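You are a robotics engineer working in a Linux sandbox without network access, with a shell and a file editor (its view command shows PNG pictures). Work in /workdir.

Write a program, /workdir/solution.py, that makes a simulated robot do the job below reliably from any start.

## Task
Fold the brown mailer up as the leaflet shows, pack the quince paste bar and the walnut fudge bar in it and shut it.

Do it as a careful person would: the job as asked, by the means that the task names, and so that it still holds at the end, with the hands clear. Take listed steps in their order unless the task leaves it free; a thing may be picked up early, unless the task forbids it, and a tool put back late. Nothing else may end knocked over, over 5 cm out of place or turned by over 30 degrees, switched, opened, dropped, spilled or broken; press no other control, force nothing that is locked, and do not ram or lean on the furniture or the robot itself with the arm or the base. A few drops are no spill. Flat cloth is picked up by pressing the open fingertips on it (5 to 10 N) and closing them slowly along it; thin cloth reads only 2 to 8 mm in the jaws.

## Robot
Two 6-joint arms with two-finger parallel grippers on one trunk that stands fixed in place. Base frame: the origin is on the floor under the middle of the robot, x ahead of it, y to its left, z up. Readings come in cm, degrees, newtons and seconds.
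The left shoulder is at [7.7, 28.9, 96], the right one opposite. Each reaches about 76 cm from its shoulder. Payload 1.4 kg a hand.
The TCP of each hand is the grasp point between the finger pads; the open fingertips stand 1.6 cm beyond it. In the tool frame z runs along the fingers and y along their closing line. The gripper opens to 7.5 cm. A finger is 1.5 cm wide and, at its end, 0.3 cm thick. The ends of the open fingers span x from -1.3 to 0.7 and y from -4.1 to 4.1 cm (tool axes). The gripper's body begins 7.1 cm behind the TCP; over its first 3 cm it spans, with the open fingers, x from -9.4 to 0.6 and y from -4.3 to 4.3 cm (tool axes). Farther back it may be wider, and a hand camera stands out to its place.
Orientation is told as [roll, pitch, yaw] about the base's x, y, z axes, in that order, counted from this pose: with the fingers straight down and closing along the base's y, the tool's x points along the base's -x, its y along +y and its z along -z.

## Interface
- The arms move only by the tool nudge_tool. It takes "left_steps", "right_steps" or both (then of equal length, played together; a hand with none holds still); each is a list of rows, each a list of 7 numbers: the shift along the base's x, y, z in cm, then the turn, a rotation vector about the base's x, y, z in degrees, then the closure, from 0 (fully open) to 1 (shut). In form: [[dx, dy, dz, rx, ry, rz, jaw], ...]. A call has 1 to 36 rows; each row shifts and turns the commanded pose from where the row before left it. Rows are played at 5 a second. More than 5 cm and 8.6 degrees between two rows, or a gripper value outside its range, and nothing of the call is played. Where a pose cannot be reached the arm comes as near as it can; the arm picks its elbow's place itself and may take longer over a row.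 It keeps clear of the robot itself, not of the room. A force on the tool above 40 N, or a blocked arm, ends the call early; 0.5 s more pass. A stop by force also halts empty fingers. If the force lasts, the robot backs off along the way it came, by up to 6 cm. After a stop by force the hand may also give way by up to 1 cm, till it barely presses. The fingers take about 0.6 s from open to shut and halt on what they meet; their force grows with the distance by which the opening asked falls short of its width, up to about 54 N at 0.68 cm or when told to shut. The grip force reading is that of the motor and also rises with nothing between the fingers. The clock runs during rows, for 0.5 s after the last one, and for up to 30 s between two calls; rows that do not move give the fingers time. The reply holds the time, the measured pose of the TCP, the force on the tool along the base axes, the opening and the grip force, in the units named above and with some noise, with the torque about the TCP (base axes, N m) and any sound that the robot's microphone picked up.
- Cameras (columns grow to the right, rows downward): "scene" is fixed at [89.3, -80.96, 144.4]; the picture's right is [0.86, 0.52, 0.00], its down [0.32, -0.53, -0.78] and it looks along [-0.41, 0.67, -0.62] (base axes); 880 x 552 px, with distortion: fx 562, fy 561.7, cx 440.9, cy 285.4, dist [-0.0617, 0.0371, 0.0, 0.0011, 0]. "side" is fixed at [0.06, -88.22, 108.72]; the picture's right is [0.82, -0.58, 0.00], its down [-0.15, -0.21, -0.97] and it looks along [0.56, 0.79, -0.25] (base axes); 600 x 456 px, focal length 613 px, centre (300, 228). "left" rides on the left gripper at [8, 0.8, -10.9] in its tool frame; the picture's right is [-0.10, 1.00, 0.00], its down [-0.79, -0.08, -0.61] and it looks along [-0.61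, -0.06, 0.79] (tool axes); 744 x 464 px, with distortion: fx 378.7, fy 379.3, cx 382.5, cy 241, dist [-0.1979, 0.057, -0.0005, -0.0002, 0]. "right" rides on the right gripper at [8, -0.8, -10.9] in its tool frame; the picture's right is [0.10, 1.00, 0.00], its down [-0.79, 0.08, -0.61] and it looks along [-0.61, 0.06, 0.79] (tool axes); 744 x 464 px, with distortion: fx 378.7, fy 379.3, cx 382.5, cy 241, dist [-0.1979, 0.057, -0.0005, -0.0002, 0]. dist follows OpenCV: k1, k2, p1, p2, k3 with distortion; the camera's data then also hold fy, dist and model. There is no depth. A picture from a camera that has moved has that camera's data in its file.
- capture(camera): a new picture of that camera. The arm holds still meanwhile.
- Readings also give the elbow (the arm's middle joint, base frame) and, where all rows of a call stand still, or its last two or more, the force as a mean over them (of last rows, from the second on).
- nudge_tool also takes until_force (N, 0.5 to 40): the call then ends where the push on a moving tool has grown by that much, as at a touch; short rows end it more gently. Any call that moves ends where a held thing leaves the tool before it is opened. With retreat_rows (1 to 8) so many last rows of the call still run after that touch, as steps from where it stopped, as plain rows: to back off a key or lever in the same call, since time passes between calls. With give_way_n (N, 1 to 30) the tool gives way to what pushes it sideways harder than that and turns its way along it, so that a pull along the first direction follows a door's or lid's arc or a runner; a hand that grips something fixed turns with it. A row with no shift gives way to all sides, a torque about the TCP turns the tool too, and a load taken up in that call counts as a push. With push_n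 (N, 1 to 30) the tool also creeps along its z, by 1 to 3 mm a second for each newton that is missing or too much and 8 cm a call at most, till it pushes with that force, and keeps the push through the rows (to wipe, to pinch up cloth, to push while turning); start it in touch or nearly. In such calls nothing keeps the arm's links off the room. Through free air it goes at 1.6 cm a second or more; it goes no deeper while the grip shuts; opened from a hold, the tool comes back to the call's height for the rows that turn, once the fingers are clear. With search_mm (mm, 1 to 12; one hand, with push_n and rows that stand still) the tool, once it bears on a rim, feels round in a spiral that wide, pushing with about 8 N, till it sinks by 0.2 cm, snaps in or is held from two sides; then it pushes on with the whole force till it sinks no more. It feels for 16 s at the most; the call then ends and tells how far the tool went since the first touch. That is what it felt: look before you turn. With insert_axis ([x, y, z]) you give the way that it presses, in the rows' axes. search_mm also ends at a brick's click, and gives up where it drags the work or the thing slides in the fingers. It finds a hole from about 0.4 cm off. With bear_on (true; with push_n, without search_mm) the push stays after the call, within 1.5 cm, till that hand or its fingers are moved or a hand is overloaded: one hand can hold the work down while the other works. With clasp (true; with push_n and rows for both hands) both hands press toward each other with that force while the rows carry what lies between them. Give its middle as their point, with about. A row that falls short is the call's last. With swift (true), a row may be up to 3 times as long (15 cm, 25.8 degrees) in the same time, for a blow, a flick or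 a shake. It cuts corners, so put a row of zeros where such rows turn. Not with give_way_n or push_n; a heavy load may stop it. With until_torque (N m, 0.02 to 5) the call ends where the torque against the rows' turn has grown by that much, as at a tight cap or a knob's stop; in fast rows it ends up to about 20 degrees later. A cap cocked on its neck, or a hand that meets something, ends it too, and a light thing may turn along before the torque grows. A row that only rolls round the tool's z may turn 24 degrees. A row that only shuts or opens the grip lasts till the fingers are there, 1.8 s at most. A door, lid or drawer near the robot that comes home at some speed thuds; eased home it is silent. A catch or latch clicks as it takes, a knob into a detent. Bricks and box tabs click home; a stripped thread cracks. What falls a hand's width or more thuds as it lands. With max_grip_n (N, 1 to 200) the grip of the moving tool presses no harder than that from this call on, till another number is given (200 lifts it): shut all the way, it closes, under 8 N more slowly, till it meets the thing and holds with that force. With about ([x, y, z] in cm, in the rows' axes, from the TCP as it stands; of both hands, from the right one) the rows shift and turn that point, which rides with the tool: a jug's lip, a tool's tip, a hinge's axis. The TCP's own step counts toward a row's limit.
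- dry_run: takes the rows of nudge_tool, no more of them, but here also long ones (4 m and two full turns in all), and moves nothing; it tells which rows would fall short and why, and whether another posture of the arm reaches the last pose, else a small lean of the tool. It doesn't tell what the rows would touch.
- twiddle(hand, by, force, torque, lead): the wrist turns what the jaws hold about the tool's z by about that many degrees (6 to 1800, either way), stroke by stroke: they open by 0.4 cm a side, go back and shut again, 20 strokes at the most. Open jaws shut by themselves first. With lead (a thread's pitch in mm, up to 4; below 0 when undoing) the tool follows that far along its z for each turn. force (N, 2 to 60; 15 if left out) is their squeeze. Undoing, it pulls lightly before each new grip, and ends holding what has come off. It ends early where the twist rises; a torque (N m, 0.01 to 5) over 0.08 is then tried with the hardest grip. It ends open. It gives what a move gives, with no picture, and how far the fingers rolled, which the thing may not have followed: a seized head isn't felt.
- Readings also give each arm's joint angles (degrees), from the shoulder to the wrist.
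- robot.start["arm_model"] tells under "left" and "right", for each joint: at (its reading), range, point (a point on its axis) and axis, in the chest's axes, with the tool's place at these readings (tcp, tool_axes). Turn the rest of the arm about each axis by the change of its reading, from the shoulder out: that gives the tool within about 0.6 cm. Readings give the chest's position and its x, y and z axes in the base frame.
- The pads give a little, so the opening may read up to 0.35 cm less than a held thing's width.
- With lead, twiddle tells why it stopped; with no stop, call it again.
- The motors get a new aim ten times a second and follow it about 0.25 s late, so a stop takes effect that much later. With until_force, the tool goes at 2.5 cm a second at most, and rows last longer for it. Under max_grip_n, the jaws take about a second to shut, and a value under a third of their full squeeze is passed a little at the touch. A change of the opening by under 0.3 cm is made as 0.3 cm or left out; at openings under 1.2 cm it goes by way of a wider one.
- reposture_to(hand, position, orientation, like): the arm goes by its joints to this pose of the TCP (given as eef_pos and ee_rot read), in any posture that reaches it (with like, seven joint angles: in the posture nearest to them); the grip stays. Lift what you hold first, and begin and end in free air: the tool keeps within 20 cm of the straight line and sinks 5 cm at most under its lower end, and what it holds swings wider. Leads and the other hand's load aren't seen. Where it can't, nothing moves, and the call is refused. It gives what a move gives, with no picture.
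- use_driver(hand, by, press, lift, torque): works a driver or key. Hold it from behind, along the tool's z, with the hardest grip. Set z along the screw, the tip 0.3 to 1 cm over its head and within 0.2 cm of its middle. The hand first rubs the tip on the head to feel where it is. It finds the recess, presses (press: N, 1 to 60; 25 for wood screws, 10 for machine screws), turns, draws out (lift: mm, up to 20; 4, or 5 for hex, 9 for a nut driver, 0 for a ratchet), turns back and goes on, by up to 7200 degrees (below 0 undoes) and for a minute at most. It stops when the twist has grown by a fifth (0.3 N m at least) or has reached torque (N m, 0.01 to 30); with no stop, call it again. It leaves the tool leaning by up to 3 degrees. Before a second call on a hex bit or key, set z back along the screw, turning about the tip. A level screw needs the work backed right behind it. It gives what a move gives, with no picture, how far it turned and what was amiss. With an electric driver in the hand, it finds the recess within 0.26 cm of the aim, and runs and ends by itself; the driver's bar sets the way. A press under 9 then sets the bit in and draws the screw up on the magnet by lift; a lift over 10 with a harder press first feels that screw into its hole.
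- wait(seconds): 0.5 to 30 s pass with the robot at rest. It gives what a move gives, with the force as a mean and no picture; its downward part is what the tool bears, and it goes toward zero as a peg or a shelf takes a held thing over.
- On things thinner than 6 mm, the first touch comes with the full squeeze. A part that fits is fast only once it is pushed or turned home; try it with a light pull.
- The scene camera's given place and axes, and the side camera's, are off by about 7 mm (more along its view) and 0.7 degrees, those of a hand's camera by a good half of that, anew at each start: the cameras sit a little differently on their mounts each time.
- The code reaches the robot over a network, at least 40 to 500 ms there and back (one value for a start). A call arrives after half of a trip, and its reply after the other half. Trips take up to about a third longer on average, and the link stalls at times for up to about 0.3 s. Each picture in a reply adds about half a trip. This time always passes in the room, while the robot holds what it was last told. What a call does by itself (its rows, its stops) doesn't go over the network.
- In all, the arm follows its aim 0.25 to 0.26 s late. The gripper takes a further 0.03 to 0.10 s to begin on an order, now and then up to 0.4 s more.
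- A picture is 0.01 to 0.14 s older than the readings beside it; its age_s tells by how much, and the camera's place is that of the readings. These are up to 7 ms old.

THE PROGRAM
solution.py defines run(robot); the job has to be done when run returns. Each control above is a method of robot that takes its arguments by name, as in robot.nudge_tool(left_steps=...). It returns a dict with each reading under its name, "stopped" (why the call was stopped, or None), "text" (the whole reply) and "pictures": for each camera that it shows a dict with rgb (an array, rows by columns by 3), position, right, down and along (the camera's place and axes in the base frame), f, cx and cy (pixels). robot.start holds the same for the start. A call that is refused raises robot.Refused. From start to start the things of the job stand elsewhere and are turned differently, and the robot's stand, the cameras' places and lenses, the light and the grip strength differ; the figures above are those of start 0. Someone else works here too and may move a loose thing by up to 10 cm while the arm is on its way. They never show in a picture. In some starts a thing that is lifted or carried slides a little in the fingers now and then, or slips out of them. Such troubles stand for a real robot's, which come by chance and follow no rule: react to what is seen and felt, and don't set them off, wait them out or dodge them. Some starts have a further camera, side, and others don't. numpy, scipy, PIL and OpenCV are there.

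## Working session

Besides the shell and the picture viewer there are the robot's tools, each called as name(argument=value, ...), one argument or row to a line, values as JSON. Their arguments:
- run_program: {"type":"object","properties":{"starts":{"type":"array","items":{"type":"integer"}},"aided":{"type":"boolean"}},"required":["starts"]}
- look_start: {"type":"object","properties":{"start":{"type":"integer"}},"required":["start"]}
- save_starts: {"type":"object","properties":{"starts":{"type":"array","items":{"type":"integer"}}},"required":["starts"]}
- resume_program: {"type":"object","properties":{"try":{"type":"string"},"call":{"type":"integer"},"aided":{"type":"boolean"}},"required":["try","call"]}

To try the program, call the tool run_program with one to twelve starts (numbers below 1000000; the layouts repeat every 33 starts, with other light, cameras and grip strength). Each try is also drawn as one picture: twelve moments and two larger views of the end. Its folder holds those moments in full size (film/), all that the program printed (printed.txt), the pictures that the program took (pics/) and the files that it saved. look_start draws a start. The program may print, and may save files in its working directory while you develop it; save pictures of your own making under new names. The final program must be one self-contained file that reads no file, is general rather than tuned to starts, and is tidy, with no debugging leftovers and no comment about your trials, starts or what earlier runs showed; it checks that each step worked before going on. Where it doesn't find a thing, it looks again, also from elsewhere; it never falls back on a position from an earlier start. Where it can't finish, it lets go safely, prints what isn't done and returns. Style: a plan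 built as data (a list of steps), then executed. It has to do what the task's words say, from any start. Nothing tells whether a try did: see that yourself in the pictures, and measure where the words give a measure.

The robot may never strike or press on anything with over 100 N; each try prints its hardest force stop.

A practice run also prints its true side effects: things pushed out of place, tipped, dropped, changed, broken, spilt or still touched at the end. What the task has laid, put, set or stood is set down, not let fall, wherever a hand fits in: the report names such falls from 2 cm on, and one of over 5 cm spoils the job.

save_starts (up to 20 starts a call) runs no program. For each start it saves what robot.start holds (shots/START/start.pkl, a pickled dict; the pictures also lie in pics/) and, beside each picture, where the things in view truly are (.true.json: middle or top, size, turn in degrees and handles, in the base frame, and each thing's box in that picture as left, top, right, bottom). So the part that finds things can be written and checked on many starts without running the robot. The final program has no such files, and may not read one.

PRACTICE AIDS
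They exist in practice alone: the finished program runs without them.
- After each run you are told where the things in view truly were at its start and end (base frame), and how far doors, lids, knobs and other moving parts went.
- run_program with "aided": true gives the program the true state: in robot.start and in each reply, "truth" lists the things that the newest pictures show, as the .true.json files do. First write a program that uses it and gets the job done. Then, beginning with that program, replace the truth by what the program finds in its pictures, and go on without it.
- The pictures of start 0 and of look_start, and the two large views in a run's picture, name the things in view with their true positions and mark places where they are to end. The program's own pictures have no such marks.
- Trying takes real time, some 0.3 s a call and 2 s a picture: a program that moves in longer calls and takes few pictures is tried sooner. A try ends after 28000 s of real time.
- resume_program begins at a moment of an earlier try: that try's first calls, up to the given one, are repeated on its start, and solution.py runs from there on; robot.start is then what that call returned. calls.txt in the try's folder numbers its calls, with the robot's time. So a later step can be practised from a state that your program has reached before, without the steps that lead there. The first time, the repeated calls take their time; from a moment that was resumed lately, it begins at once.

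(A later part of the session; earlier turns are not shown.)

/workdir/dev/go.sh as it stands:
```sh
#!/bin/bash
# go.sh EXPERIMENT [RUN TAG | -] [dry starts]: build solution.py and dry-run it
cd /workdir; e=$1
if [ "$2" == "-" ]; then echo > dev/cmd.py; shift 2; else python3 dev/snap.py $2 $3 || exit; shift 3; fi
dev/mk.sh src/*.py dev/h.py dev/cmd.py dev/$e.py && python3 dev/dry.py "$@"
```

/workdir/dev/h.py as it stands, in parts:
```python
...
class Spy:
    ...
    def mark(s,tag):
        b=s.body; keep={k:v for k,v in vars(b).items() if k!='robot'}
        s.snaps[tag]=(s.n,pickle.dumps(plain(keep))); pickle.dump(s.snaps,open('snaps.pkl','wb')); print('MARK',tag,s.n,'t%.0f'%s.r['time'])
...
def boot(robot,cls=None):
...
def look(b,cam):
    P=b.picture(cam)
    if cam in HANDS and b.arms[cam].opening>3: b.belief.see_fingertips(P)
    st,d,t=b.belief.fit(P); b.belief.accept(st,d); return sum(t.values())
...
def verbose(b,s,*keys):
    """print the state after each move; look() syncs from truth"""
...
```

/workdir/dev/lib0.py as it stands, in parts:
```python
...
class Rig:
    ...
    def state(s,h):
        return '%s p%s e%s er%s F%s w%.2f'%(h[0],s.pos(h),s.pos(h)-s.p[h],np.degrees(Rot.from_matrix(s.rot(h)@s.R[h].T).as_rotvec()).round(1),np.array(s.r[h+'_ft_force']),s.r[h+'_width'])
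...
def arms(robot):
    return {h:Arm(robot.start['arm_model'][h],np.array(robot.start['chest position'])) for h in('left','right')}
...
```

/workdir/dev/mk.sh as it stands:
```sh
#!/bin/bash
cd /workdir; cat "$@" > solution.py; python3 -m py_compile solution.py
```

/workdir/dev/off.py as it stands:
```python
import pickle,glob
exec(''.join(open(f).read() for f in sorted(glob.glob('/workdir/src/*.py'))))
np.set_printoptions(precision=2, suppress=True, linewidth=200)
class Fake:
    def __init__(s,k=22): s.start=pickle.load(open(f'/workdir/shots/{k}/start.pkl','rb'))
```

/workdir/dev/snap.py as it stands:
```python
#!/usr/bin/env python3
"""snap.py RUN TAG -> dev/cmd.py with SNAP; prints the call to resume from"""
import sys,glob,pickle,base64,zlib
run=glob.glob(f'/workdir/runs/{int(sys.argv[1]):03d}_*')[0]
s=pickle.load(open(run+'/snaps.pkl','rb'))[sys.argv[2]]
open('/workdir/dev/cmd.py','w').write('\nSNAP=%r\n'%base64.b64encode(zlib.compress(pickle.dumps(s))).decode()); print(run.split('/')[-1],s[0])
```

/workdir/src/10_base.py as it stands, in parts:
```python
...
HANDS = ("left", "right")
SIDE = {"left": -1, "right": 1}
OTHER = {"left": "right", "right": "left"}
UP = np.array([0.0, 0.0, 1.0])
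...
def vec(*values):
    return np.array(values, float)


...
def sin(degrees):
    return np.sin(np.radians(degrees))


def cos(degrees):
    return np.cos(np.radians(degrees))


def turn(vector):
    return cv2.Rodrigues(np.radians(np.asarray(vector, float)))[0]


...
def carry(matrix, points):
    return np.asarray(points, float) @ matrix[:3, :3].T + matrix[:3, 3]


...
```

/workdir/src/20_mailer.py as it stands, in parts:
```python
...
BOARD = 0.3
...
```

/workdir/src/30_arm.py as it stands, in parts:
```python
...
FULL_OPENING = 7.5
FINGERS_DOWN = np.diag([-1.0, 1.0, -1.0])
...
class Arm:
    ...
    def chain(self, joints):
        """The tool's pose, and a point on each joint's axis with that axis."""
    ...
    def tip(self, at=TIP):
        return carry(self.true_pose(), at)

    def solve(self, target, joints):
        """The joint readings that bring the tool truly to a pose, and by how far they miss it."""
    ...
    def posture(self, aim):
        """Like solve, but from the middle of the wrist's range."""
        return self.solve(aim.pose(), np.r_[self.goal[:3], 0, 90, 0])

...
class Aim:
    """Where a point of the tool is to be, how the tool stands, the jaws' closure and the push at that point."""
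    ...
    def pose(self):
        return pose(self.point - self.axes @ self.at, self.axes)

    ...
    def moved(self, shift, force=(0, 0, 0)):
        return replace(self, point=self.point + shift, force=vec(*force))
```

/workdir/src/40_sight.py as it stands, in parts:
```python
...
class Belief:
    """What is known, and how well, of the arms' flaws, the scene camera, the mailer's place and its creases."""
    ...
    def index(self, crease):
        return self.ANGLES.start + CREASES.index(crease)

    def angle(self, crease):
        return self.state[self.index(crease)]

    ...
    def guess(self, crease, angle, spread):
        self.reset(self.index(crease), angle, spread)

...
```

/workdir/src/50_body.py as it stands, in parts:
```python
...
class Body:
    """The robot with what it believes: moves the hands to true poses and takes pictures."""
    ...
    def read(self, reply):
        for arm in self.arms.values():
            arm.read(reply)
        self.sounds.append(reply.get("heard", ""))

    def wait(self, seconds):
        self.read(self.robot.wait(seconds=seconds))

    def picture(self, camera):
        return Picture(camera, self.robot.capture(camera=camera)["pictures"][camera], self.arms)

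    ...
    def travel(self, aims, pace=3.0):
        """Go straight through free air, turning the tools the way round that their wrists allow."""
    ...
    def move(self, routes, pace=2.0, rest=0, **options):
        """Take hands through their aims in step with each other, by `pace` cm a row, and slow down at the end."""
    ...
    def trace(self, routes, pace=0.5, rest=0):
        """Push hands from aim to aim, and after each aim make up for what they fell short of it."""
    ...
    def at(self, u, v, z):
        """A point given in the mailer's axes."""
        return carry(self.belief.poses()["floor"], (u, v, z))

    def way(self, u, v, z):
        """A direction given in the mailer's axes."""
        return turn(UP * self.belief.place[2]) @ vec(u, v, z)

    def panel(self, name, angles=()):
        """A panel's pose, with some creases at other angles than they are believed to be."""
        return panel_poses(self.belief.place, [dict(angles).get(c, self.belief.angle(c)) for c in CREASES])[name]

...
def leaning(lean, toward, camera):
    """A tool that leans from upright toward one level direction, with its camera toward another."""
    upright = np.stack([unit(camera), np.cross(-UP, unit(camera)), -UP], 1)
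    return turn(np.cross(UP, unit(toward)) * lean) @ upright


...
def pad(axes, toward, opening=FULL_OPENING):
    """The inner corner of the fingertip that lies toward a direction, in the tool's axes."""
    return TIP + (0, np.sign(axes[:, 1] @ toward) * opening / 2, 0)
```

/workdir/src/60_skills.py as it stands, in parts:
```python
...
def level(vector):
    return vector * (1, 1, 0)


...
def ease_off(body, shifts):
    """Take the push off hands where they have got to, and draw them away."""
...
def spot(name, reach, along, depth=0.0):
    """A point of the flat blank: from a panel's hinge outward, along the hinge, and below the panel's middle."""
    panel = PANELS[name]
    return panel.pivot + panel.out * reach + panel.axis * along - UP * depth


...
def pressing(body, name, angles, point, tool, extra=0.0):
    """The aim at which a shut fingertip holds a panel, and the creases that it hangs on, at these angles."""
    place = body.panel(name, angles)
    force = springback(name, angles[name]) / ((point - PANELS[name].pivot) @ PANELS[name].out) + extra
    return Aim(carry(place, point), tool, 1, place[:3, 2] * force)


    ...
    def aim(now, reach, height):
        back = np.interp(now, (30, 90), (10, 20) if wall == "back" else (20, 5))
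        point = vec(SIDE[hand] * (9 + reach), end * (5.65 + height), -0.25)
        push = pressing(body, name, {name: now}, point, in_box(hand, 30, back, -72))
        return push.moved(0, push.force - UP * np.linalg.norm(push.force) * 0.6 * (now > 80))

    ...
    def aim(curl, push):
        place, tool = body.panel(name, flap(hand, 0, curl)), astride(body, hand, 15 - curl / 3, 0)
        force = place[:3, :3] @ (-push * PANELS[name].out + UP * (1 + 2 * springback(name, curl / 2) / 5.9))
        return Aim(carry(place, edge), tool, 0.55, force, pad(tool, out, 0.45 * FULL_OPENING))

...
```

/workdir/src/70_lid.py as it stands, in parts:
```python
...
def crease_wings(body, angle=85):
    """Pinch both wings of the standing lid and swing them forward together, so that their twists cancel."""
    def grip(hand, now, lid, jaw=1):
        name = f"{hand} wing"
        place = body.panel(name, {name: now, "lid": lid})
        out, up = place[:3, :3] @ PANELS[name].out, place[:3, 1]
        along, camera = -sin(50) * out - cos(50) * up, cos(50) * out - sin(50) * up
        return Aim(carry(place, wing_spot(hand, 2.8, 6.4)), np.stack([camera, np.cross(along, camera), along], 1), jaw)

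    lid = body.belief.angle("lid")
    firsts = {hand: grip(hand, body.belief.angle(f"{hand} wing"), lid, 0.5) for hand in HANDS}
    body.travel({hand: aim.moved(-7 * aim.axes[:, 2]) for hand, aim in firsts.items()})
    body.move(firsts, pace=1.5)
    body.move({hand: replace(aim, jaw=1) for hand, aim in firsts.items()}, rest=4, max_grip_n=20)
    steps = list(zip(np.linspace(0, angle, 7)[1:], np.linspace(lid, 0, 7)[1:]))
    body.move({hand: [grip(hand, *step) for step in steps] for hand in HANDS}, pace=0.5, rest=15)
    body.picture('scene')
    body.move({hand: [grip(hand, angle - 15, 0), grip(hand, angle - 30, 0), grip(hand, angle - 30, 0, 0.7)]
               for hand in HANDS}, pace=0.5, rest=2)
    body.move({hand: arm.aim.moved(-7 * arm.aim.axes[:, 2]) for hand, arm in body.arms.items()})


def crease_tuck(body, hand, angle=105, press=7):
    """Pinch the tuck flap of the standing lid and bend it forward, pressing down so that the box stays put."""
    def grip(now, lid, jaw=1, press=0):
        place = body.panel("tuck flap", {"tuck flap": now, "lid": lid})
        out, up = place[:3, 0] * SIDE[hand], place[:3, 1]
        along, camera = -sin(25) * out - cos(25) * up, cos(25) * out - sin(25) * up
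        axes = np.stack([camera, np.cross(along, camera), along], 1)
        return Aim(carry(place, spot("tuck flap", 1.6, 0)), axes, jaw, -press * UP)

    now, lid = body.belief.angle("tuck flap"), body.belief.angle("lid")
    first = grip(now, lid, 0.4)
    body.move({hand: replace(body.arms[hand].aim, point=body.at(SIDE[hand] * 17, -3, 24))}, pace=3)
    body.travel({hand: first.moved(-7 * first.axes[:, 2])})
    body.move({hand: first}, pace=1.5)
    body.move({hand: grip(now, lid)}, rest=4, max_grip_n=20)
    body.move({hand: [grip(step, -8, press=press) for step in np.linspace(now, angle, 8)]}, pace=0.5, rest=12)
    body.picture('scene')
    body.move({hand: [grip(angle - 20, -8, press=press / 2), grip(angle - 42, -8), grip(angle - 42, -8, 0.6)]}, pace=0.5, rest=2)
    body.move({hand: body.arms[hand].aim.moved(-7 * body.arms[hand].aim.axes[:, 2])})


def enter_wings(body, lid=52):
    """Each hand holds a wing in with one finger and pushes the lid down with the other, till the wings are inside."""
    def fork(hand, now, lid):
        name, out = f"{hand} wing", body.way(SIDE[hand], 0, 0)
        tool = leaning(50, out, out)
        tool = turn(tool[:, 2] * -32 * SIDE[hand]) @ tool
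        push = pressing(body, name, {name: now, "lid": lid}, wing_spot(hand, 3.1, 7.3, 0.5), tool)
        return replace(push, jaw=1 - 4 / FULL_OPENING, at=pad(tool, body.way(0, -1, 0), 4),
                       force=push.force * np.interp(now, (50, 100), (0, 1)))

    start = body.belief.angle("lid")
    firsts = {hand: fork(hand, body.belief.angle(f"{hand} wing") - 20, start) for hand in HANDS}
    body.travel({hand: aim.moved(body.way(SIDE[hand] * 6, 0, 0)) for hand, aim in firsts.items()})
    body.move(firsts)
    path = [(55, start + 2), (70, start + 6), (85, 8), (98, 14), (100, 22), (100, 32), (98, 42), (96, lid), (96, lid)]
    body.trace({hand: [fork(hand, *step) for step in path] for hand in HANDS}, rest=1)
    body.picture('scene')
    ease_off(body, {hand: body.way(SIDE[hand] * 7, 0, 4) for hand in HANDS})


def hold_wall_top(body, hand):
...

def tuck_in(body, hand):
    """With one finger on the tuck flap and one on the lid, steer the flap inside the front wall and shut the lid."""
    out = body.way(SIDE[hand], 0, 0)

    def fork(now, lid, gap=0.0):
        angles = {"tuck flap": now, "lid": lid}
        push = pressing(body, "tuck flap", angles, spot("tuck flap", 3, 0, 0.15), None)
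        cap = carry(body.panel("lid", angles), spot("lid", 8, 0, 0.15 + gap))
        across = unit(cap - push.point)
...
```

```bash
cd /workdir && python3 - <<'E'
p='/workdir/src/70_lid.py'; t=open(p).read()
t=t.replace("-sin(25) * out - cos(25) * up, cos(25) * out - sin(25) * up","-sin(50) * out - cos(50) * up, cos(50) * out - sin(50) * up").replace("angle=105, press=7","angle=96, press=7").replace("grip(step, -8,","grip(step, -10,")
t=t.replace("    body.move({hand: replace(body.arms[hand].aim, point=body.at(SIDE[hand] * 17, -3, 24))}, pace=3)\n    body.travel({hand: first.moved(-7 * first.axes[:, 2])})","    body.travel({hand: first.moved(-5 * first.axes[:, 2] + body.way(SIDE[hand] * 10, 0, 0))})")
t=t.replace("body.move({hand: first}, pace=1.5)\n    body.move({hand: grip(now, lid)}","body.move({hand: [first.moved(-5 * first.axes[:, 2]), first]}, pace=1.5)\n    body.move({hand: grip(now, lid)}")
t=t.replace("grip(angle - 42, -8), grip(angle - 42, -8, 0.6)","grip(angle - 40, -8), grip(angle - 40, -8, 0.6)")
open(p,'w').write(t)
E
dev/go.sh e12 49 creased
```

```text
049_start22 295
22 look M(42.1,-17.7,74.1 y6 t0) 
MARK tuck 298 t0
    body.travel({hand: aim.moved(body.way(SIDE[hand] * 6, 0, 0)) for hand, aim in firsts.items()})
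    ~~~~~~~~~~~^^^^^^^^^^^^^^^^^^^^^^^^^^^^^^^^^^^^^^^^^^^^^^^^^^^^^^^^^^^^^^^^^^^^^^^^^^^^^^^^^^^
  File "solution.py", line 581, in travel
    self.move(routes, pace)
    ~~~~~~~~~^^^^^^^^^^^^^^
  File "solution.py", line 1275, in mv
    move(routes,*a,**k); o=[]; W=want.pop(0) if want else None
    ~~~~^^^^^^^^^^^^^^^
  File "solution.py", line 595, in move
    commands.append([(arm.command_for(aim), aim.jaw) for arm, aim in zip(arms, aims)])
                      ~~~~~~~~~~~~~~~^^^^^
  File "solution.py", line 256, in command_for
    raise Trouble(f"the {self.name} hand cannot reach {np.round(aim.point, 1)}")
sol.Trouble: the right hand cannot reach [ 47.2 -17.   87.7]
```

```bash
cd /workdir && python3 - <<'E'
p='/workdir/src/70_lid.py'; t=open(p).read()
t=t.replace("tool = leaning(50, out, out)","tool = leaning(50, out, -out)")
open(p,'w').write(t)
p='/workdir/src/30_arm.py'; t=open(p).read()
t=t.replace('''        """Like solve, but from the middle of the wrist's range."""
        return self.solve(aim.pose(), np.r_[self.goal[:3], 0, 90, 0])''','''        """Like solve, but from an easy posture that faces the aim."""
        x, y, _ = carry(aim.pose(), (0, 0, -18)) - self.points[0]
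        easy = vec(self.zero[0], 15, 85, 50, 90, 0)
        now = self.chain(easy)[0][:3, 3] - self.points[0]
        easy[0] += self.axes[0, 2] * np.degrees(np.arctan2(y, x) - np.arctan2(now[1], now[0]))
        return self.solve(aim.pose(), easy)''')
open(p,'w').write(t)
E
dev/go.sh e12 49 creased; cat > /tmp/q.py <<'E'
exec(open('/workdir/dev/off.py').read())
b=Body(Fake())
for h in HANDS:
    a=b.arms[h]; print(a.zero,'\n',a.points,'\n',a.axes,'\n',a.tool)
    for p in ((41,0,75),(30,30*-SIDE[h],80),(50,40*-SIDE[h],90)): print(p,a.posture(Aim(vec(*p),FINGERS_DOWN,0)))
E
python3 /tmp/q.py
```

```text
049_start22 295
22 look M(42.1,-17.7,74.1 y6 t0) 
MARK wings 300 t0
    body.travel({hand: first.moved(-5 * first.axes[:, 2])})
    ~~~~~~~~~~~^^^^^^^^^^^^^^^^^^^^^^^^^^^^^^^^^^^^^^^^^^^^
  File "solution.py", line 585, in travel
    self.move(routes, pace)
    ~~~~~~~~~^^^^^^^^^^^^^^
  File "solution.py", line 1279, in mv
    move(routes,*a,**k); o=[]; W=want.pop(0) if want else None
    ~~~~^^^^^^^^^^^^^^^
  File "solution.py", line 599, in move
    commands.append([(arm.command_for(aim), aim.jaw) for arm, aim in zip(arms, aims)])
                      ~~~~~~~~~~~~~~~^^^^^
  File "solution.py", line 260, in command_for
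    raise Trouble(f"the {self.name} hand cannot reach {np.round(aim.point, 1)}")
sol.Trouble: the right hand cannot reach [50.8 -5.2 92.4]

[47.65 23.8  81.47 74.14 90.21 47.46] 
 [[  5.99  29.99  91.9 ]
 [  7.34  28.51  95.99]
 [ 14.51  20.64 120.15]
 [ 31.5    2.   119.48]
 [ 34.22  -0.97 112.12]
 [ 31.59   1.93 108.55]] 
 [[ 0.    0.   -1.  ]
 [ 0.74  0.67  0.  ]
 [ 0.74  0.67  0.  ]
 [ 0.74  0.67  0.  ]
 [ 0.67 -0.74  0.01]
 [-0.01  0.01  1.  ]] 
 [[-1.    0.    0.01 27.32]
 [ 0.    1.   -0.01  1.88]
 [-0.01 -0.01 -1.   95.41]
 [ 0.    0.    0.    1.  ]]
(41, 0, 75) (array([37.28, 62.6 , 58.48, 58.92, 90.  , 37.28]), np.float64(0.0002060173746766274))
(30, 30, 80) (array([ -0.  ,  14.93, 127.81,  37.26,  90.  ,  -0.01]), np.float64(0.002507509173120755))
(50, 40, 90) (array([-11.67,  61.78,  25.21,  87.  ,  90.  , -11.68]), np.float64(3.294477822975781))
[-52.84   1.9   95.96  81.69  90.61 -52.68] 
 [[  5.99 -30.01  91.9 ]
 [  7.2  -31.6   95.99]
 [  7.73 -32.3  122.38]
 [ 22.89 -52.29 124.97]
 [ 25.31 -55.49 117.6 ]
 [ 22.91 -52.39 114.04]] 
 [[ 0.    0.    1.  ]
 [ 0.8   0.6   0.  ]
 [ 0.8   0.6   0.  ]
 [ 0.8   0.6   0.  ]
 [-0.6   0.8  -0.01]
 [-0.   -0.01 -1.  ]] 
 [[ -1.     0.    -0.    18.46]
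 [  0.     1.    -0.01 -52.54]
 [  0.    -0.01  -1.   100.96]
 [  0.     0.     0.     1.  ]]
(41, 0, 75) (array([37.28, 62.63, 58.42, 58.95, 90.  , 37.29]), np.float64(0.0002085507669731735))
(30, -30, 80) (array([  0.  ,  14.94, 127.83,  37.24,  90.  ,   0.01]), np.float64(0.002526858497332006))
(50, -40, 90) (array([-11.67,  61.83,  25.07,  87.  ,  90.  , -11.66]), np.float64(3.3375330591644112))
```

```bash
cd /workdir && python3 - <<'E'
p='/workdir/src/70_lid.py'; t=open(p).read()
t=t.replace('''for hand, arm in body.arms.items()})
''','''for hand, arm in body.arms.items()})
    for hand in HANDS:
        body.belief.guess(f"{hand} wing", 47, 8)
''')
t=t.replace('''body.arms[hand].aim.axes[:, 2])})
''','''body.arms[hand].aim.axes[:, 2])})
    body.belief.guess("tuck flap", 55, 8)
''')
t=t.replace('''0, 4) for hand in HANDS})
''','''0, 4) for hand in HANDS})
    body.belief.guess("lid", 42, 10)
''')
open(p,'w').write(t)
E
dev/go.sh e12 49 creased
```

```text
049_start22 295
22 look M(42.1,-17.7,74.1 y6 t0) 
MARK wings 300 t0
    body.travel({hand: first.moved(-5 * first.axes[:, 2])})
    ~~~~~~~~~~~^^^^^^^^^^^^^^^^^^^^^^^^^^^^^^^^^^^^^^^^^^^^
  File "solution.py", line 585, in travel
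    self.move(routes, pace)
    ~~~~~~~~~^^^^^^^^^^^^^^
  File "solution.py", line 1283, in mv
    move(routes,*a,**k); o=[]; W=want.pop(0) if want else None
    ~~~~^^^^^^^^^^^^^^^
  File "solution.py", line 599, in move
    commands.append([(arm.command_for(aim), aim.jaw) for arm, aim in zip(arms, aims)])
                      ~~~~~~~~~~~~~~~^^^^^
  File "solution.py", line 260, in command_for
    raise Trouble(f"the {self.name} hand cannot reach {np.round(aim.point, 1)}")
sol.Trouble: the right hand cannot reach [38.9 -2.9 92.9]
```

```bash
cd /workdir && python3 - <<'E'
p='/workdir/src/70_lid.py'; t=open(p).read()
t=t[:t.index('def tuck_in')]+'''def tuck_in(body, hand, opening=3.7):
    """With one finger on the tuck flap and one on the lid, steer the flap inside the front wall and shut the lid."""
    out = body.way(SIDE[hand], 0, 0)

    def tool_for(lid):
        return turn(body.way(max(lid - 34, 8), 0, 0)) @ leaning(18, out, out)

    def fork(now, lid):
        push = pressing(body, "tuck flap", {"tuck flap": now, "lid": lid}, spot("tuck flap", 3, 0, 0.35), tool_for(lid))
        return replace(push, jaw=1 - opening / FULL_OPENING, at=pad(push.axes, body.way(0, -1, 0), opening),
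                       force=push.force * np.interp(now, (55, 105), (0, 1)))

    def cap(lid, push, opening=6.5):
        place, tool = body.panel("lid", {"lid": lid}), tool_for(min(lid, 70))
        return Aim(carry(place, spot("lid", 8.2, 0, 0.35)), tool, 1 - opening / FULL_OPENING, push * place[:3, 2],
                   pad(tool, UP, opening))

    first = fork(body.belief.angle("tuck flap") - 15, body.belief.angle("lid"))
    body.travel({hand: first.moved(-4 * first.axes[:, 2])})
    body.move({hand: first}, pace=1.5)
    path = [(70, 45), (85, 48), (100, 50), (112, 51), (112, 52), (112, 58), (111, 64), (109, 70), (109, 70)]
    body.trace({hand: [fork(*step) for step in path]}, rest=1)
    body.picture('scene')
    body.move({hand: [cap(71, 2, opening), cap(72, 2), cap(80, 3), cap(90, 4), cap(92, 10)]}, pace=0.5, rest=25)
    body.picture('scene')
    ease_off(body, {hand: 8 * UP})
'''
open(p,'w').write(t)
E
dev/go.sh e12 49 creased
```

```text
049_start22 295
22 dry ok 63 s []
```

resume_program(
  try="049_start22",
  call=295,
  aided=true,
)

```text
start 22: the program ran to its end; ended at 739 s after 47 calls; force stops 0; side effects: sweets box flap is still touched; picture: runs/050_start22/film.png
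truly, at the start (base frame, cm): brown mailer middle [42.1, -17.7, 74.1], turned 6.0 degrees; quince paste bar middle [35.1, 20.1, 74.9], turned -131.0 degrees; brown mailer inside top [42.0, -17.3, 74.3], turned 6.0 degrees; walnut fudge bar middle [43.0, -50.0, 74.8], turned -104.0 degrees; brown mailer left lid wing middle [30.0, -1.5, 74.1], turned to 0.0 degrees (shut 90.0, open 0.0); brown mailer tuck flap middle [39.6, 7.6, 74.1], turned to -0.0 degrees (shut 90.0, open 0.0); brown mailer left back ear middle [29.8, -10.3, 74.1], turned to 0.0 degrees (shut 90.0, open 0.0); brown mailer lid middle [40.4, -0.5, 74.1], turned to -0.0 degrees (shut 90.0, open 0.0); brown mailer back wall middle [41.2, -9.0, 74.1], turned to -0.0 degrees (shut 90.0, open 0.0); brown mailer left outer wall middle [29.7, -18.9, 74.1], turned to -0.0 degrees (shut 90.0, open 0.0); brown mailer left wall top middle [26.4, -19.2, 74.1], turned to -0.0 degrees (shut 90.0, open 0.0); brown mailer left inner wall middle [23.1, -19.6, 74.1], turned to -0.0 degrees (shut 90.0, open 0.0); brown mailer right lid wing middle [50.8, 0.5, 74.1], turned to 0.0 degrees (shut 90.0, open 0.0); brown mailer right back ear middle [52.7, -8.1, 74.1], turned to 0.0 degrees (shut 90.0, open 0.0); brown mailer left front ear middle [31.5, -27.3, 74.1], turned to -0.0 degrees (shut 90.0, open 0.0); brown mailer front wall middle [42.9, -26.3, 74.1], turned to 0.0 degrees (shut 90.0, open 0.0)
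truly, at the end (base frame, cm): brown mailer middle [36.2, -0.1, 74.2], turned -91.0 degrees; quince paste bar middle [37.2, 0.0, 75.3], turned 88.0 degrees; brown mailer inside top [36.6, -0.1, 74.3], turned -91.0 degrees; walnut fudge bar middle [37.8, 0.7, 77.1], turned 86.0 degrees; brown mailer tuck flap middle [37.2, -0.1, 91.3], turned to 73.7 degrees (shut 90.0, open 0.0); brown mailer lid middle [40.9, -0.2, 85.7], turned to 9.3 degrees (shut 90.0, open 0.0); brown mailer left wall top middle [36.3, 8.9, 80.2], turned to 94.9 degrees (shut 90.0, open 0.0); brown mailer left front ear middle [33.2, 9.0, 77.1], turned to 89.5 degrees (shut 90.0, open 0.0); brown mailer left outer wall middle [36.4, 9.3, 77.2], turned to 89.6 degrees (shut 90.0, open 0.0); brown mailer left lid wing middle [39.2, 9.4, 85.4], turned to 52.9 degrees (shut 90.0, open 0.0); brown mailer right lid wing middle [39.0, -9.7, 85.4], turned to 52.5 degrees (shut 90.0, open 0.0); brown mailer left inner wall middle [36.3, 8.5, 77.2], turned to 84.6 degrees (shut 90.0, open 0.0); brown mailer right wall top middle [36.1, -9.1, 80.2], turned to 94.9 degrees (shut 90.0, open 0.0); brown mailer back wall middle [41.8, -0.2, 77.2], turned to 90.6 degrees (shut 90.0, open 0.0); brown mailer front wall middle [30.5, 0.0, 77.2], turned to 89.5 degrees (shut 90.0, open 0.0); brown mailer right inner wall middle [36.1, -8.8, 77.2], turned to 85.4 degrees (shut 90.0, open 0.0)
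truly, parts that move: brown mailer left lid wing turns from 90 (shut) to 0 (open) degrees: 0 at the start, -1.6 to 101 on the way, 52.9 at the end; brown mailer tuck flap turns from 90 (shut) to 0 (open) degrees: -0 at the start, -0 to 145.8 on the way, 73.7 at the end; brown mailer left back ear turns from 90 (shut) to 0 (open) degrees: 0 at the start, 0 to 0 on the way, 0 at the end; brown mailer lid turns from 90 (shut) to 0 (open) degrees: -0 at the start, -11.2 to 26.3 on the way, 9.3 at the end; brown mailer back wall turns from 90 (shut) to 0 (open) degrees: -0 at the start, -0 to 91.3 on the way, 90.6 at the end; brown mailer left outer wall turns from 90 (shut) to 0 (open) degrees: -0 at the start, -0 to 89.6 on the way, 89.6 at the end; brown mailer left wall top turns from 90 (shut) to 0 (open) degrees: -0 at the start, -0 to 95.7 on the way, 94.9 at the end; brown mailer left inner wall turns from 90 (shut) to 0 (open) degrees: -0 at the start, -0 to 98.7 on the way, 84.6 at the end
lid=-10 Rfear=90 Rin=98 Rwing=46 Rout=90 Rtop=81 tuck=54
MARK tuck 305 t649
308 l(-10.5 4.5 13.6)e(-0.1 0.0 -0.2)F(-1 2 -0) r(10.5 4.7 13.5)e(0.1 0.3 -0.3)F(1 3 -0) Lwing=50 lid=-6 Rwing=49
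309 l(-9.7 3.4 13.6)e(0.1 -0.1 -0.1)F(-1 3 -1) r(9.7 3.5 13.7)e(-0.0 0.1 -0.0)F(1 3 -0) Lwing=69 lid=-3 Rwing=66
310 l(-8.9 1.7 13.2)e(0.1 0.1 0.1)F(-3 3 -1) r(8.9 1.8 13.2)e(-0.1 0.2 0.1)F(1 2 -0) Lwing=84 lid=-1 Rwing=83 M(40.7,-0.3,74.1 y-90 t0)
311 l(-8.1 1.2 12.9)e(0.2 0.3 0.3)F(-3 4 -1) r(8.1 1.3 12.9)e(-0.2 0.4 0.3)F(3 3 -0) Lwing=99 Rwing=97 M(40.4,-0.2,74.1 y-90 t0)
312 l(-8.0 0.3 12.3)e(0.2 0.3 0.4)F(-2 3 -1) r(8.0 0.4 12.5)e(-0.2 0.4 0.6)F(3 2 0) lid=6 Rwing=99
313 l(-7.9 -0.7 11.4)e(0.2 0.2 0.6)F(-1 2 -0) r(7.9 -0.5 11.3)e(-0.3 0.3 0.5)F(2 2 1) Lwing=101 lid=15
314 l(-8.1 -1.5 10.0)e(0.2 0.0 0.4)F(-0 0 2) r(8.2 -1.6 10.0)e(-0.1 -0.1 0.4)F(0 0 2) Lwing=99 Rwing=96 M(38.9,-0.2,74.1 y-91 t0)
315 l(-8.3 -2.1 8.4)e(0.0 -0.1 0.1)F(-1 1 1) r(8.5 -2.3 8.2)e(0.1 -0.3 -0.1)F(1 0 1) Lwing=95 lid=7 Rwing=91 M(37.3,-0.2,74.1 y-91 t0)
316 l(-8.4 -2.2 8.2)e(0.0 -0.1 -0.1)F(-1 0 1) r(8.5 -2.3 8.1)e(0.1 -0.3 -0.2)F(1 -2 -0) 
318  Lwing=58 lid=2 Rwing=56 M(37.0,-0.2,74.1 y-90 t0)
look M(37.0,-0.2,74.1 y-90 t0) bwall=91 fwall=89? Lfear=90 Lin=99 Lwing=58 Lout=90 Ltop=81 lid=2 Rfear=90 Rin=98 Rwing=56 Rout=90 Rtop=81 tuck=53
MARK wings 319 t676
321  Lwing=61
322 l(-15.3 -6.2 0.5)e(-6.1 -5.7 -6.0)F(0 2 0) Lwing=58
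325 r(-0.3 -1.8 15.0)e(-0.3 3.4 2.1)F(1 3 7) Lin=89 Lwing=55 Ltop=90 lid=22 Rin=89 Rwing=54 Rtop=90 tuck=100
326 r(-0.5 -1.9 13.7)e(-0.5 3.3 2.1)F(3 2 10) Lin=85 Ltop=95 lid=26 Rin=85 Rtop=95 tuck=114
327 r(-0.6 -1.5 13.4)e(-0.6 3.2 2.8)F(3 0 13) tuck=120
328 r(-0.6 -1.0 12.8)e(-0.6 3.2 2.6)F(1 -0 6) tuck=130
329 r(-0.7 -0.9 12.6)e(-0.7 3.4 2.6)F(-1 1 6) tuck=134
330 r(-0.9 -0.9 12.7)e(-0.9 3.7 3.7)F(-1 5 8) tuck=139 M(37.0,-0.2,74.3 y-90 t2)
331 r(-1.0 -1.5 13.0)e(-1.0 3.5 5.1)F(-1 4 9) tuck=142 M(36.9,-0.2,74.6 y-90 t5)
332 r(-1.2 -1.9 13.2)e(-1.2 3.2 6.4)F(-2 4 11) tuck=146 M(36.9,-0.2,74.9 y-90 t8)
333 r(-1.1 -2.0 13.2)e(-1.1 3.2 6.4)F(-3 3 10) 
336 r(-0.8 2.5 13.7)e(-0.8 5.2 7.6)F(3 4 23) Lwing=52 Rwing=52 tuck=87 M(36.2,-0.1,74.2 y-91 t0)
338  lid=9 tuck=74
look M(36.2,-0.1,74.2 y-91 t0) bwall=91 fwall=90 Lfear=90 Lin=84 Lwing=53 Lout=90 Ltop=95 lid=9 Rfear=90? Rin=85 Rwing=52 Rout=90 Rtop=95 tuck=74
look M(36.2,-0.1,74.2 y-91 t0) bwall=91 fwall=90 Lfear=90 Lin=85 Lwing=53 Lout=90 Ltop=95 lid=9 Rfear=90? Rin=85 Rwing=52 Rout=90 Rtop=95 tuck=74
MARK shut 342 t738
```

```bash
cd /workdir
cat > src/70_lid.py <<'E'


# ---------------------------------------------------------------- shutting the lid

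def wing_spot(hand, reach, height, depth=0.0):
    """A point of the flat blank on a wing: from its hinge outward, and from the lid's hinge onward."""
    return vec(SIDE[hand] * (8.22 + reach), 11.76 + height, BOARD / 2 - depth)


def pinching(body, hand, name, angles, point, jaw=1, press=0.0):
    """The aim at which a hand pinches a flap of the lid, leaning to its own side within that flap's plane."""
    place = body.panel(name, angles)
    out, up = place[:3, 0] * SIDE[hand], place[:3, 1]
    along, camera = -sin(50) * out - cos(50) * up, cos(50) * out - sin(50) * up
    return Aim(carry(place, point), np.stack([camera, np.cross(along, camera), along], 1), jaw, -press * UP)


def withdrawn(aim, distance):
    return aim.moved(-distance * aim.axes[:, 2])


def crease_wings(body, lid=66, wing=85):
    """Pinch both wings of the standing lid, work the lid's crease by them, and swing them forward together."""
    def grips(*steps):
        return {hand: [pinching(body, hand, f"{hand} wing", {f"{hand} wing": wing, "lid": lid},
                                wing_spot(hand, 2.8, 6.4), jaw, press) for lid, wing, jaw, press in steps]
                for hand in HANDS}

    now = body.belief.angle("lid")
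    firsts = {hand: grips((now, body.belief.angle(f"{hand} wing"), 0.5, 0))[hand][0] for hand in HANDS}
    body.travel({hand: withdrawn(aim, 7) for hand, aim in firsts.items()})
    body.move(firsts, pace=1.5)
    body.move({hand: replace(aim, jaw=1) for hand, aim in firsts.items()}, rest=4, max_grip_n=25)
    body.move(grips(*[(step, 0, 1, 4) for step in np.linspace(now, lid, 8)]), pace=0.4, rest=15)
    body.picture('scene')
    body.move(grips(*[(step, 0, 1, 2) for step in np.linspace(lid, -3, 6)]), pace=0.4, rest=5)
    body.move(grips(*[(-3, step, 1, 0) for step in np.linspace(0, wing, 7)]), pace=0.5, rest=15)
    body.move(grips((-3, wing - 15, 1, 0), (-3, wing - 35, 1, 0), (-3, wing - 35, 0.7, 0)), pace=0.5, rest=2)
    body.move({hand: withdrawn(arm.aim, 7) for hand, arm in body.arms.items()})
    for hand in HANDS:
        body.belief.guess(f"{hand} wing", 47, 8)


def crease_tuck(body, hand, angle=96, press=7):
    """Pinch the tuck flap of the standing lid and bend it forward, pressing down so that the box stays put."""
    def grip(now, lid, *options):
        return pinching(body, hand, "tuck flap", {"tuck flap": now, "lid": lid}, spot("tuck flap", 1.6, 0), *options)

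    now, lid = body.belief.angle("tuck flap"), body.belief.angle("lid")
    first = grip(now, lid, 0.4)
    body.travel({hand: withdrawn(first, 5).moved(body.way(SIDE[hand] * 10, 0, 0))})
    body.move({hand: [withdrawn(first, 5), first]}, pace=1.5)
    body.move({hand: grip(now, lid)}, rest=4, max_grip_n=20)
    body.move({hand: [grip(step, -10, 1, press) for step in np.linspace(now, angle, 8)]}, pace=0.5, rest=12)
    body.move({hand: [grip(angle - 20, -8, 1, press / 2), grip(angle - 40, -5), grip(angle - 40, -5, 0.6)]},
              pace=0.5, rest=2)
    body.move({hand: withdrawn(body.arms[hand].aim, 7)})
    body.belief.guess("tuck flap", 55, 8)


def enter_wings(body, lid=50):
    """Each hand holds a wing in with one finger and pushes the lid down with the other, till the wings are inside."""
    def fork(hand, now, lid):
        name, out = f"{hand} wing", body.way(SIDE[hand], 0, 0)
        tool = leaning(50, out, -out)
        tool = turn(tool[:, 2] * -32 * SIDE[hand]) @ tool
        height = np.interp(lid, (5, 50), (8.3, 7))
        push = pressing(body, name, {name: now, "lid": lid}, wing_spot(hand, 3.4, height, 0.5), tool)
        return replace(push, jaw=1 - 4 / FULL_OPENING, at=pad(tool, body.way(0, -1, 0), 4),
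                       force=push.force * np.interp(now, (50, 100), (0, 1)))

    start = body.belief.angle("lid")
    firsts = {hand: fork(hand, body.belief.angle(f"{hand} wing") - 20, start) for hand in HANDS}
    body.travel({hand: aim.moved(body.way(SIDE[hand] * 6, 0, 0)) for hand, aim in firsts.items()})
    body.move(firsts)
    path = [(55, start), (70, start), (85, 0), (97, 3), (98, 12), (98, 21), (98, 30), (97, 40), (95, lid), (95, lid)]
    body.trace({hand: [fork(hand, *step) for step in path] for hand in HANDS}, rest=2)
    body.picture('scene')
    ease_off(body, {hand: body.way(SIDE[hand] * 7, 0, 4) for hand in HANDS})
    body.belief.guess("lid", 42, 10)


def back_box(body, hand):
    """Set a finger against the middle of the back wall, nudging the box a little to be sure of the touch."""
    out, back = body.way(SIDE[hand], 0, 0), body.way(0, 1, 0)
    touch = Aim(body.at(0, 6.1, 4.6), turn(body.way(-8, 0, 0)) @ leaning(45, out, -out), 1)
    body.travel({hand: touch.moved(14 * out + 2.5 * back + 5 * UP)})
    body.move({hand: [touch.moved(2 * out + 2.5 * back + 3 * UP), touch.moved(2 * back)]})
    body.move({hand: touch}, pace=0.4, rest=2)


def tuck_in(body, hand, opening=3.7):
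    """With one finger on the tuck flap and one on the lid, steer the flap inside the front wall and shut the lid."""
    out, backer = body.way(SIDE[hand], 0, 0), body.arms[OTHER[hand]]
    backing = replace(backer.aim, point=backer.tip())

    def tool_for(lid):
        return turn(body.way(max(lid - 34, 8), 0, 0)) @ leaning(18, out, out)

    def fork(now, lid):
        push = pressing(body, "tuck flap", {"tuck flap": now, "lid": lid}, spot("tuck flap", 3.3, 0, 0.35), tool_for(lid))
        return replace(push, jaw=1 - opening / FULL_OPENING, at=pad(push.axes, body.way(0, -1, 0), opening),
                       force=push.force * np.interp(now, (55, 105), (0, 1)))

    def cap(lid, push, opening=6.5):
        place, tool = body.panel("lid", {"lid": lid}), tool_for(min(lid, 70))
        return Aim(carry(place, spot("lid", 8.2, 0, 0.35)), tool, 1 - opening / FULL_OPENING, push * place[:3, 2],
                   pad(tool, UP, opening))

    first = fork(body.belief.angle("tuck flap") - 15, body.belief.angle("lid"))
    body.travel({hand: withdrawn(first, 4)})
    body.move({hand: first}, pace=1.5)
    path = [(70, 45), (85, 48), (100, 50), (112, 51), (112, 52), (112, 58), (111, 64), (109, 70), (109, 70)]
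    forks = [fork(*step) for step in path]
    body.trace({hand: forks, backer.name: [backing.moved(0, -0.7 * level(aim.force)) for aim in forks]}, rest=1)
    body.picture('scene')
    body.move({hand: [cap(71, 2, opening), cap(72, 2)], backer.name: [backing, backing.moved(body.way(0, 1, 0))]}, pace=0.5)
    body.move({hand: [cap(80, 3), cap(90, 4), cap(92, 10)]}, pace=0.5, rest=25)
    body.picture('scene')
    ease_off(body, {hand: 8 * UP, backer.name: -8 * backing.axes[:, 2]})
E
cat > dev/e12.py <<'E'

def run(robot):
    s,b=boot(robot); verbose(b,s); b.look()
    crease_wings(b); b.look(); s.mark('creased')
    b.move({'left':b.arms['left'].aim.moved(b.way(-6,0,0))})
    crease_tuck(b,'right'); b.look(); s.mark('tuck')
    enter_wings(b); b.look(); s.mark('wings')
    if b.belief.angle('lid')<28: return
    back_box(b,'left'); b.look(); s.mark('backed'); tuck_in(b,'right'); b.look(); b.wait(10); b.look(); s.mark('shut')
E
dev/go.sh e12 48 bars
```

```text
048_start22 286
22 look M(42.1,-17.7,74.1 y6 t0) 
287  M(42.1,-17.7,74.1 y6 t0)
    crease_wings(b); b.look(); s.mark('creased')
    ~~~~~~~~~~~~^^^
  File "solution.py", line 1110, in crease_wings
    body.move(grips(*[(step, 0, 1, 4) for step in np.linspace(now, lid, 8)]), pace=0.4, rest=15)
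    ~~~~~~~~~^^^^^^^^^^^^^^^^^^^^^^^^^^^^^^^^^^^^^^^^^^^^^^^^^^^^^^^^^^^^^^^^^^^^^^^^^^^^^^^^^^^
  File "solution.py", line 1289, in mv
    move(routes,*a,**k); o=[]; W=want.pop(0) if want else None
    ~~~~^^^^^^^^^^^^^^^
  File "solution.py", line 599, in move
    commands.append([(arm.command_for(aim), aim.jaw) for arm, aim in zip(arms, aims)])
                      ~~~~~~~~~~~~~~~^^^^^
  File "solution.py", line 260, in command_for
    raise Trouble(f"the {self.name} hand cannot reach {np.round(aim.point, 1)}")
sol.Trouble: the left hand cannot reach [40.7 10.9 83. ]
```

```bash
cd /workdir && cat > /tmp/q.py <<'E'
exec(open('/workdir/dev/off.py').read())
b=Body(Fake()); 
for x in (38,41,43):
  b.belief.state[Belief.PLACE]=(x,0,-90); b.belief.guess('back wall',89,1); o=[]
  for lid in (0,30,45,50,55,60,66):
    a=pinching(b,'left','left wing',{'lid':lid},wing_spot('left',2.8,6.4)); arm=b.arms['left']; j,m=arm.posture(a); o.append('%d:%s%.0f'%(lid,'X' if m>.1 else '',abs(j-arm.limits).min()))
  print(x,o,j.round())
E
python3 /tmp/q.py
```

```text
38 ['0:39', '30:34', '45:19', '50:14', '55:11', '60:6', '66:X1'] [ 23.  40. 169. -87.  62. -79.]
41 ['0:39', '30:42', '45:25', '50:21', '55:17', '60:13', '66:X1'] [ 20.  38. 162. -87.  59. -80.]
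43 ['0:39', '30:44', '45:30', '50:26', '55:22', '60:17', '66:2'] [ 19.  37. 157. -86.  57. -81.]
```

```bash
cd /workdir && sed -i 's/def crease_wings(body, lid=66/def crease_wings(body, lid=58/' src/70_lid.py && dev/go.sh e12 48 bars
```

```text
048_start22 286
22 dry ok 92 s []
```

resume_program(
  try="048_start22",
  call=286,
  aided=true,
)

```text
start 22: the program ran to its end; ended at 697 s after 35 calls; force stops 0; side effects: none; picture: runs/051_start22/film.png
truly, at the start (base frame, cm): brown mailer middle [42.1, -17.7, 74.1], turned 6.0 degrees; quince paste bar middle [35.1, 20.1, 74.9], turned -131.0 degrees; brown mailer inside top [42.0, -17.3, 74.3], turned 6.0 degrees; walnut fudge bar middle [43.0, -50.0, 74.8], turned -104.0 degrees; brown mailer left lid wing middle [30.0, -1.5, 74.1], turned to 0.0 degrees (shut 90.0, open 0.0); brown mailer tuck flap middle [39.6, 7.6, 74.1], turned to -0.0 degrees (shut 90.0, open 0.0); brown mailer left back ear middle [29.8, -10.3, 74.1], turned to 0.0 degrees (shut 90.0, open 0.0); brown mailer lid middle [40.4, -0.5, 74.1], turned to -0.0 degrees (shut 90.0, open 0.0); brown mailer back wall middle [41.2, -9.0, 74.1], turned to -0.0 degrees (shut 90.0, open 0.0); brown mailer left outer wall middle [29.7, -18.9, 74.1], turned to -0.0 degrees (shut 90.0, open 0.0); brown mailer left wall top middle [26.4, -19.2, 74.1], turned to -0.0 degrees (shut 90.0, open 0.0); brown mailer left inner wall middle [23.1, -19.6, 74.1], turned to -0.0 degrees (shut 90.0, open 0.0); brown mailer right lid wing middle [50.8, 0.5, 74.1], turned to 0.0 degrees (shut 90.0, open 0.0); brown mailer right back ear middle [52.7, -8.1, 74.1], turned to 0.0 degrees (shut 90.0, open 0.0); brown mailer left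 front ear middle [31.5, -27.3, 74.1], turned to -0.0 degrees (shut 90.0, open 0.0); brown mailer front wall middle [42.9, -26.3, 74.1], turned to 0.0 degrees (shut 90.0, open 0.0)
truly, at the end (base frame, cm): brown mailer middle [32.9, -0.4, 74.2], turned -91.0 degrees; quince paste bar middle [33.7, -0.3, 75.2], turned 90.0 degrees; brown mailer inside top [33.3, -0.4, 74.3], turned -91.0 degrees; walnut fudge bar middle [34.2, 0.5, 77.0], turned 89.0 degrees; brown mailer left lid wing middle [36.3, 9.5, 85.6], turned to 40.1 degrees (shut 90.0, open 0.0); brown mailer right lid wing middle [36.0, -10.3, 85.6], turned to 43.2 degrees (shut 90.0, open 0.0); brown mailer left wall top middle [33.0, 8.6, 80.2], turned to 94.9 degrees (shut 90.0, open 0.0); brown mailer right wall top middle [32.8, -9.4, 80.2], turned to 94.9 degrees (shut 90.0, open 0.0); brown mailer left outer wall middle [33.0, 9.0, 77.2], turned to 89.6 degrees (shut 90.0, open 0.0); brown mailer left inner wall middle [33.0, 8.2, 77.2], turned to 84.4 degrees (shut 90.0, open 0.0); brown mailer right outer wall middle [32.8, -9.7, 77.2], turned to 89.6 degrees (shut 90.0, open 0.0); brown mailer right inner wall middle [32.8, -9.1, 77.2], turned to 85.5 degrees (shut 90.0, open 0.0); brown mailer lid middle [37.7, -0.5, 85.7], turned to 6.5 degrees (shut 90.0, open 0.0); brown mailer right front ear middle [29.6, -9.4, 77.1], turned to 89.5 degrees (shut 90.0, open 0.0); brown mailer tuck flap middle [34.5, -0.4, 92.4], turned to 53.8 degrees (shut 90.0, open 0.0); brown mailer back wall middle [38.5, -0.5, 77.2], turned to 91.2 degrees (shut 90.0, open 0.0)
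truly, parts that move: brown mailer left lid wing turns from 90 (shut) to 0 (open) degrees: 0 at the start, -1.4 to 83.6 on the way, 40.1 at the end; brown mailer tuck flap turns from 90 (shut) to 0 (open) degrees: -0 at the start, -0 to 98.8 on the way, 53.8 at the end; brown mailer left back ear turns from 90 (shut) to 0 (open) degrees: 0 at the start, 0 to 0 on the way, 0 at the end; brown mailer lid turns from 90 (shut) to 0 (open) degrees: -0 at the start, -11 to 56.7 on the way, 6.5 at the end; brown mailer back wall turns from 90 (shut) to 0 (open) degrees: -0 at the start, -0 to 91.3 on the way, 91.2 at the end; brown mailer left outer wall turns from 90 (shut) to 0 (open) degrees: -0 at the start, -0 to 89.6 on the way, 89.6 at the end; brown mailer left wall top turns from 90 (shut) to 0 (open) degrees: -0 at the start, -0 to 95 on the way, 94.9 at the end; brown mailer left inner wall turns from 90 (shut) to 0 (open) degrees: -0 at the start, -0 to 98.7 on the way, 84.4 at the end
look M(41.1,-0.2,74.1 y-90 t0) fwall=89 Lfear=90 Lin=99 Lout=90 Ltop=81 lid=-10 Rfear=90 Rin=98 Rout=90 Rtop=81 tuck=10
288  bwall=89 fwall=89 Lfear=90 Lin=99 Lout=90 Ltop=81 lid=-10 Rfear=90 Rin=98 Rout=90 Rtop=81 tuck=10 M(41.1,-0.2,74.1 y-90 t0)
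292 l(-11.1 0.3 9.9)e(-0.1 -0.2 0.2)F(-2 -1 6) r(11.3 0.7 10.0)e(0.2 0.3 0.2)F(2 0 6) Lin=84 Ltop=95 lid=57 Rin=85 Rtop=95
294 l(-11.2 6.2 12.5)e(-0.2 -0.1 -0.1)F(0 -2 1) r(11.4 6.3 12.3)e(0.3 0.1 -0.4)F(-1 -2 0) lid=-3
295  Lwing=84 Rwing=85
296  Lwing=44 lid=6 Rwing=47
look M(41.1,-0.4,74.2 y-89 t0) bwall=89? fwall=89 Lfear=90 Lin=84 Lwing=44 Lout=90 Ltop=95 lid=6 Rfear=90 Rin=86 Rwing=47 Rout=90 Rtop=94 tuck=10
MARK creased 298 t641
302  lid=4 tuck=12
303 r(0.1 6.4 17.9)e(0.1 0.1 0.7)F(1 -1 8) lid=-11 tuck=99
304  lid=-1 tuck=54
look M(41.1,-0.4,74.2 y-89 t0) bwall=89 fwall=89? Lfear=90 Lin=84 Lwing=44 Lout=90 Ltop=95 Rfear=90 Rin=86 Rwing=46 Rout=90 Rtop=94 tuck=54
MARK tuck 306 t666
309 l(-10.6 3.6 14.4)e(-0.0 0.0 -0.2)F(-1 3 -0) r(10.6 3.6 14.3)e(0.0 -0.0 -0.4)F(1 1 -1) Lwing=46 lid=4
310 l(-9.7 2.9 14.8)e(0.2 -0.2 0.1)F(-1 3 -0) r(9.6 3.1 14.7)e(-0.3 0.1 0.0)F(0 3 1) Lwing=49 lid=12
311 l(-8.7 2.6 14.9)e(0.3 0.0 0.3)F(-1 3 -0) r(8.8 2.6 14.9)e(-0.2 0.0 0.3)F(2 3 -1) bwall=91 Lwing=47 lid=19
312 l(-8.3 2.4 14.7)e(0.0 0.3 0.2)F(-2 4 1) r(8.4 2.5 14.7)e(0.1 0.4 0.2)F(3 2 -1) lid=21 M(41.0,-0.5,74.2 y-90 t0)
313 l(-7.9 1.3 14.1)e(0.3 0.4 0.6)F(-0 3 1) r(7.9 1.1 14.2)e(-0.4 0.2 0.6)F(1 1 0) Lwing=45 lid=24 M(40.0,-0.9,74.2 y-91 t0)
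314 l(-7.8 -0.1 13.3)e(0.4 0.0 0.8)F(-0 3 2) r(7.9 0.1 13.4)e(-0.3 0.3 0.9)F(-1 0 1) Lwing=43 M(38.5,-1.0,74.2 y-90 t0)
315 l(-8.1 -0.7 11.6)e(0.1 0.2 0.4)F(1 0 2) r(8.0 -0.3 12.1)e(-0.2 0.6 0.8)F(-1 3 3) Lwing=41 Rwing=45 M(37.3,-0.9,74.2 y-88 t0)
316 l(-8.2 -1.3 10.1)e(0.1 0.2 0.3)F(1 1 4) r(8.3 -1.5 9.7)e(-0.0 -0.0 -0.1)F(-1 3 2) M(35.5,-0.6,74.2 y-92 t0)
317 l(-8.7 -2.3 7.4)e(-0.3 -0.6 -0.9)F(0 -0 2) r(8.7 -2.7 7.2)e(0.3 -1.0 -1.1)F(0 -0 0) lid=8 Rwing=43 M(32.9,-0.4,74.2 y-91 t0)
318 l(-8.5 -2.2 7.7)e(-0.0 -0.5 -0.6)F(-1 1 -0) r(8.4 -2.2 8.0)e(-0.0 -0.5 -0.3)F(0 -1 -0) lid=6
look M(32.9,-0.4,74.2 y-91 t0) bwall=91? fwall=89? Lfear=90 Lin=84 Lwing=40 Lout=90 Ltop=95 lid=6 Rfear=90 Rin=86 Rwing=43 Rout=90 Rtop=95 tuck=54
MARK wings 321 t696
```

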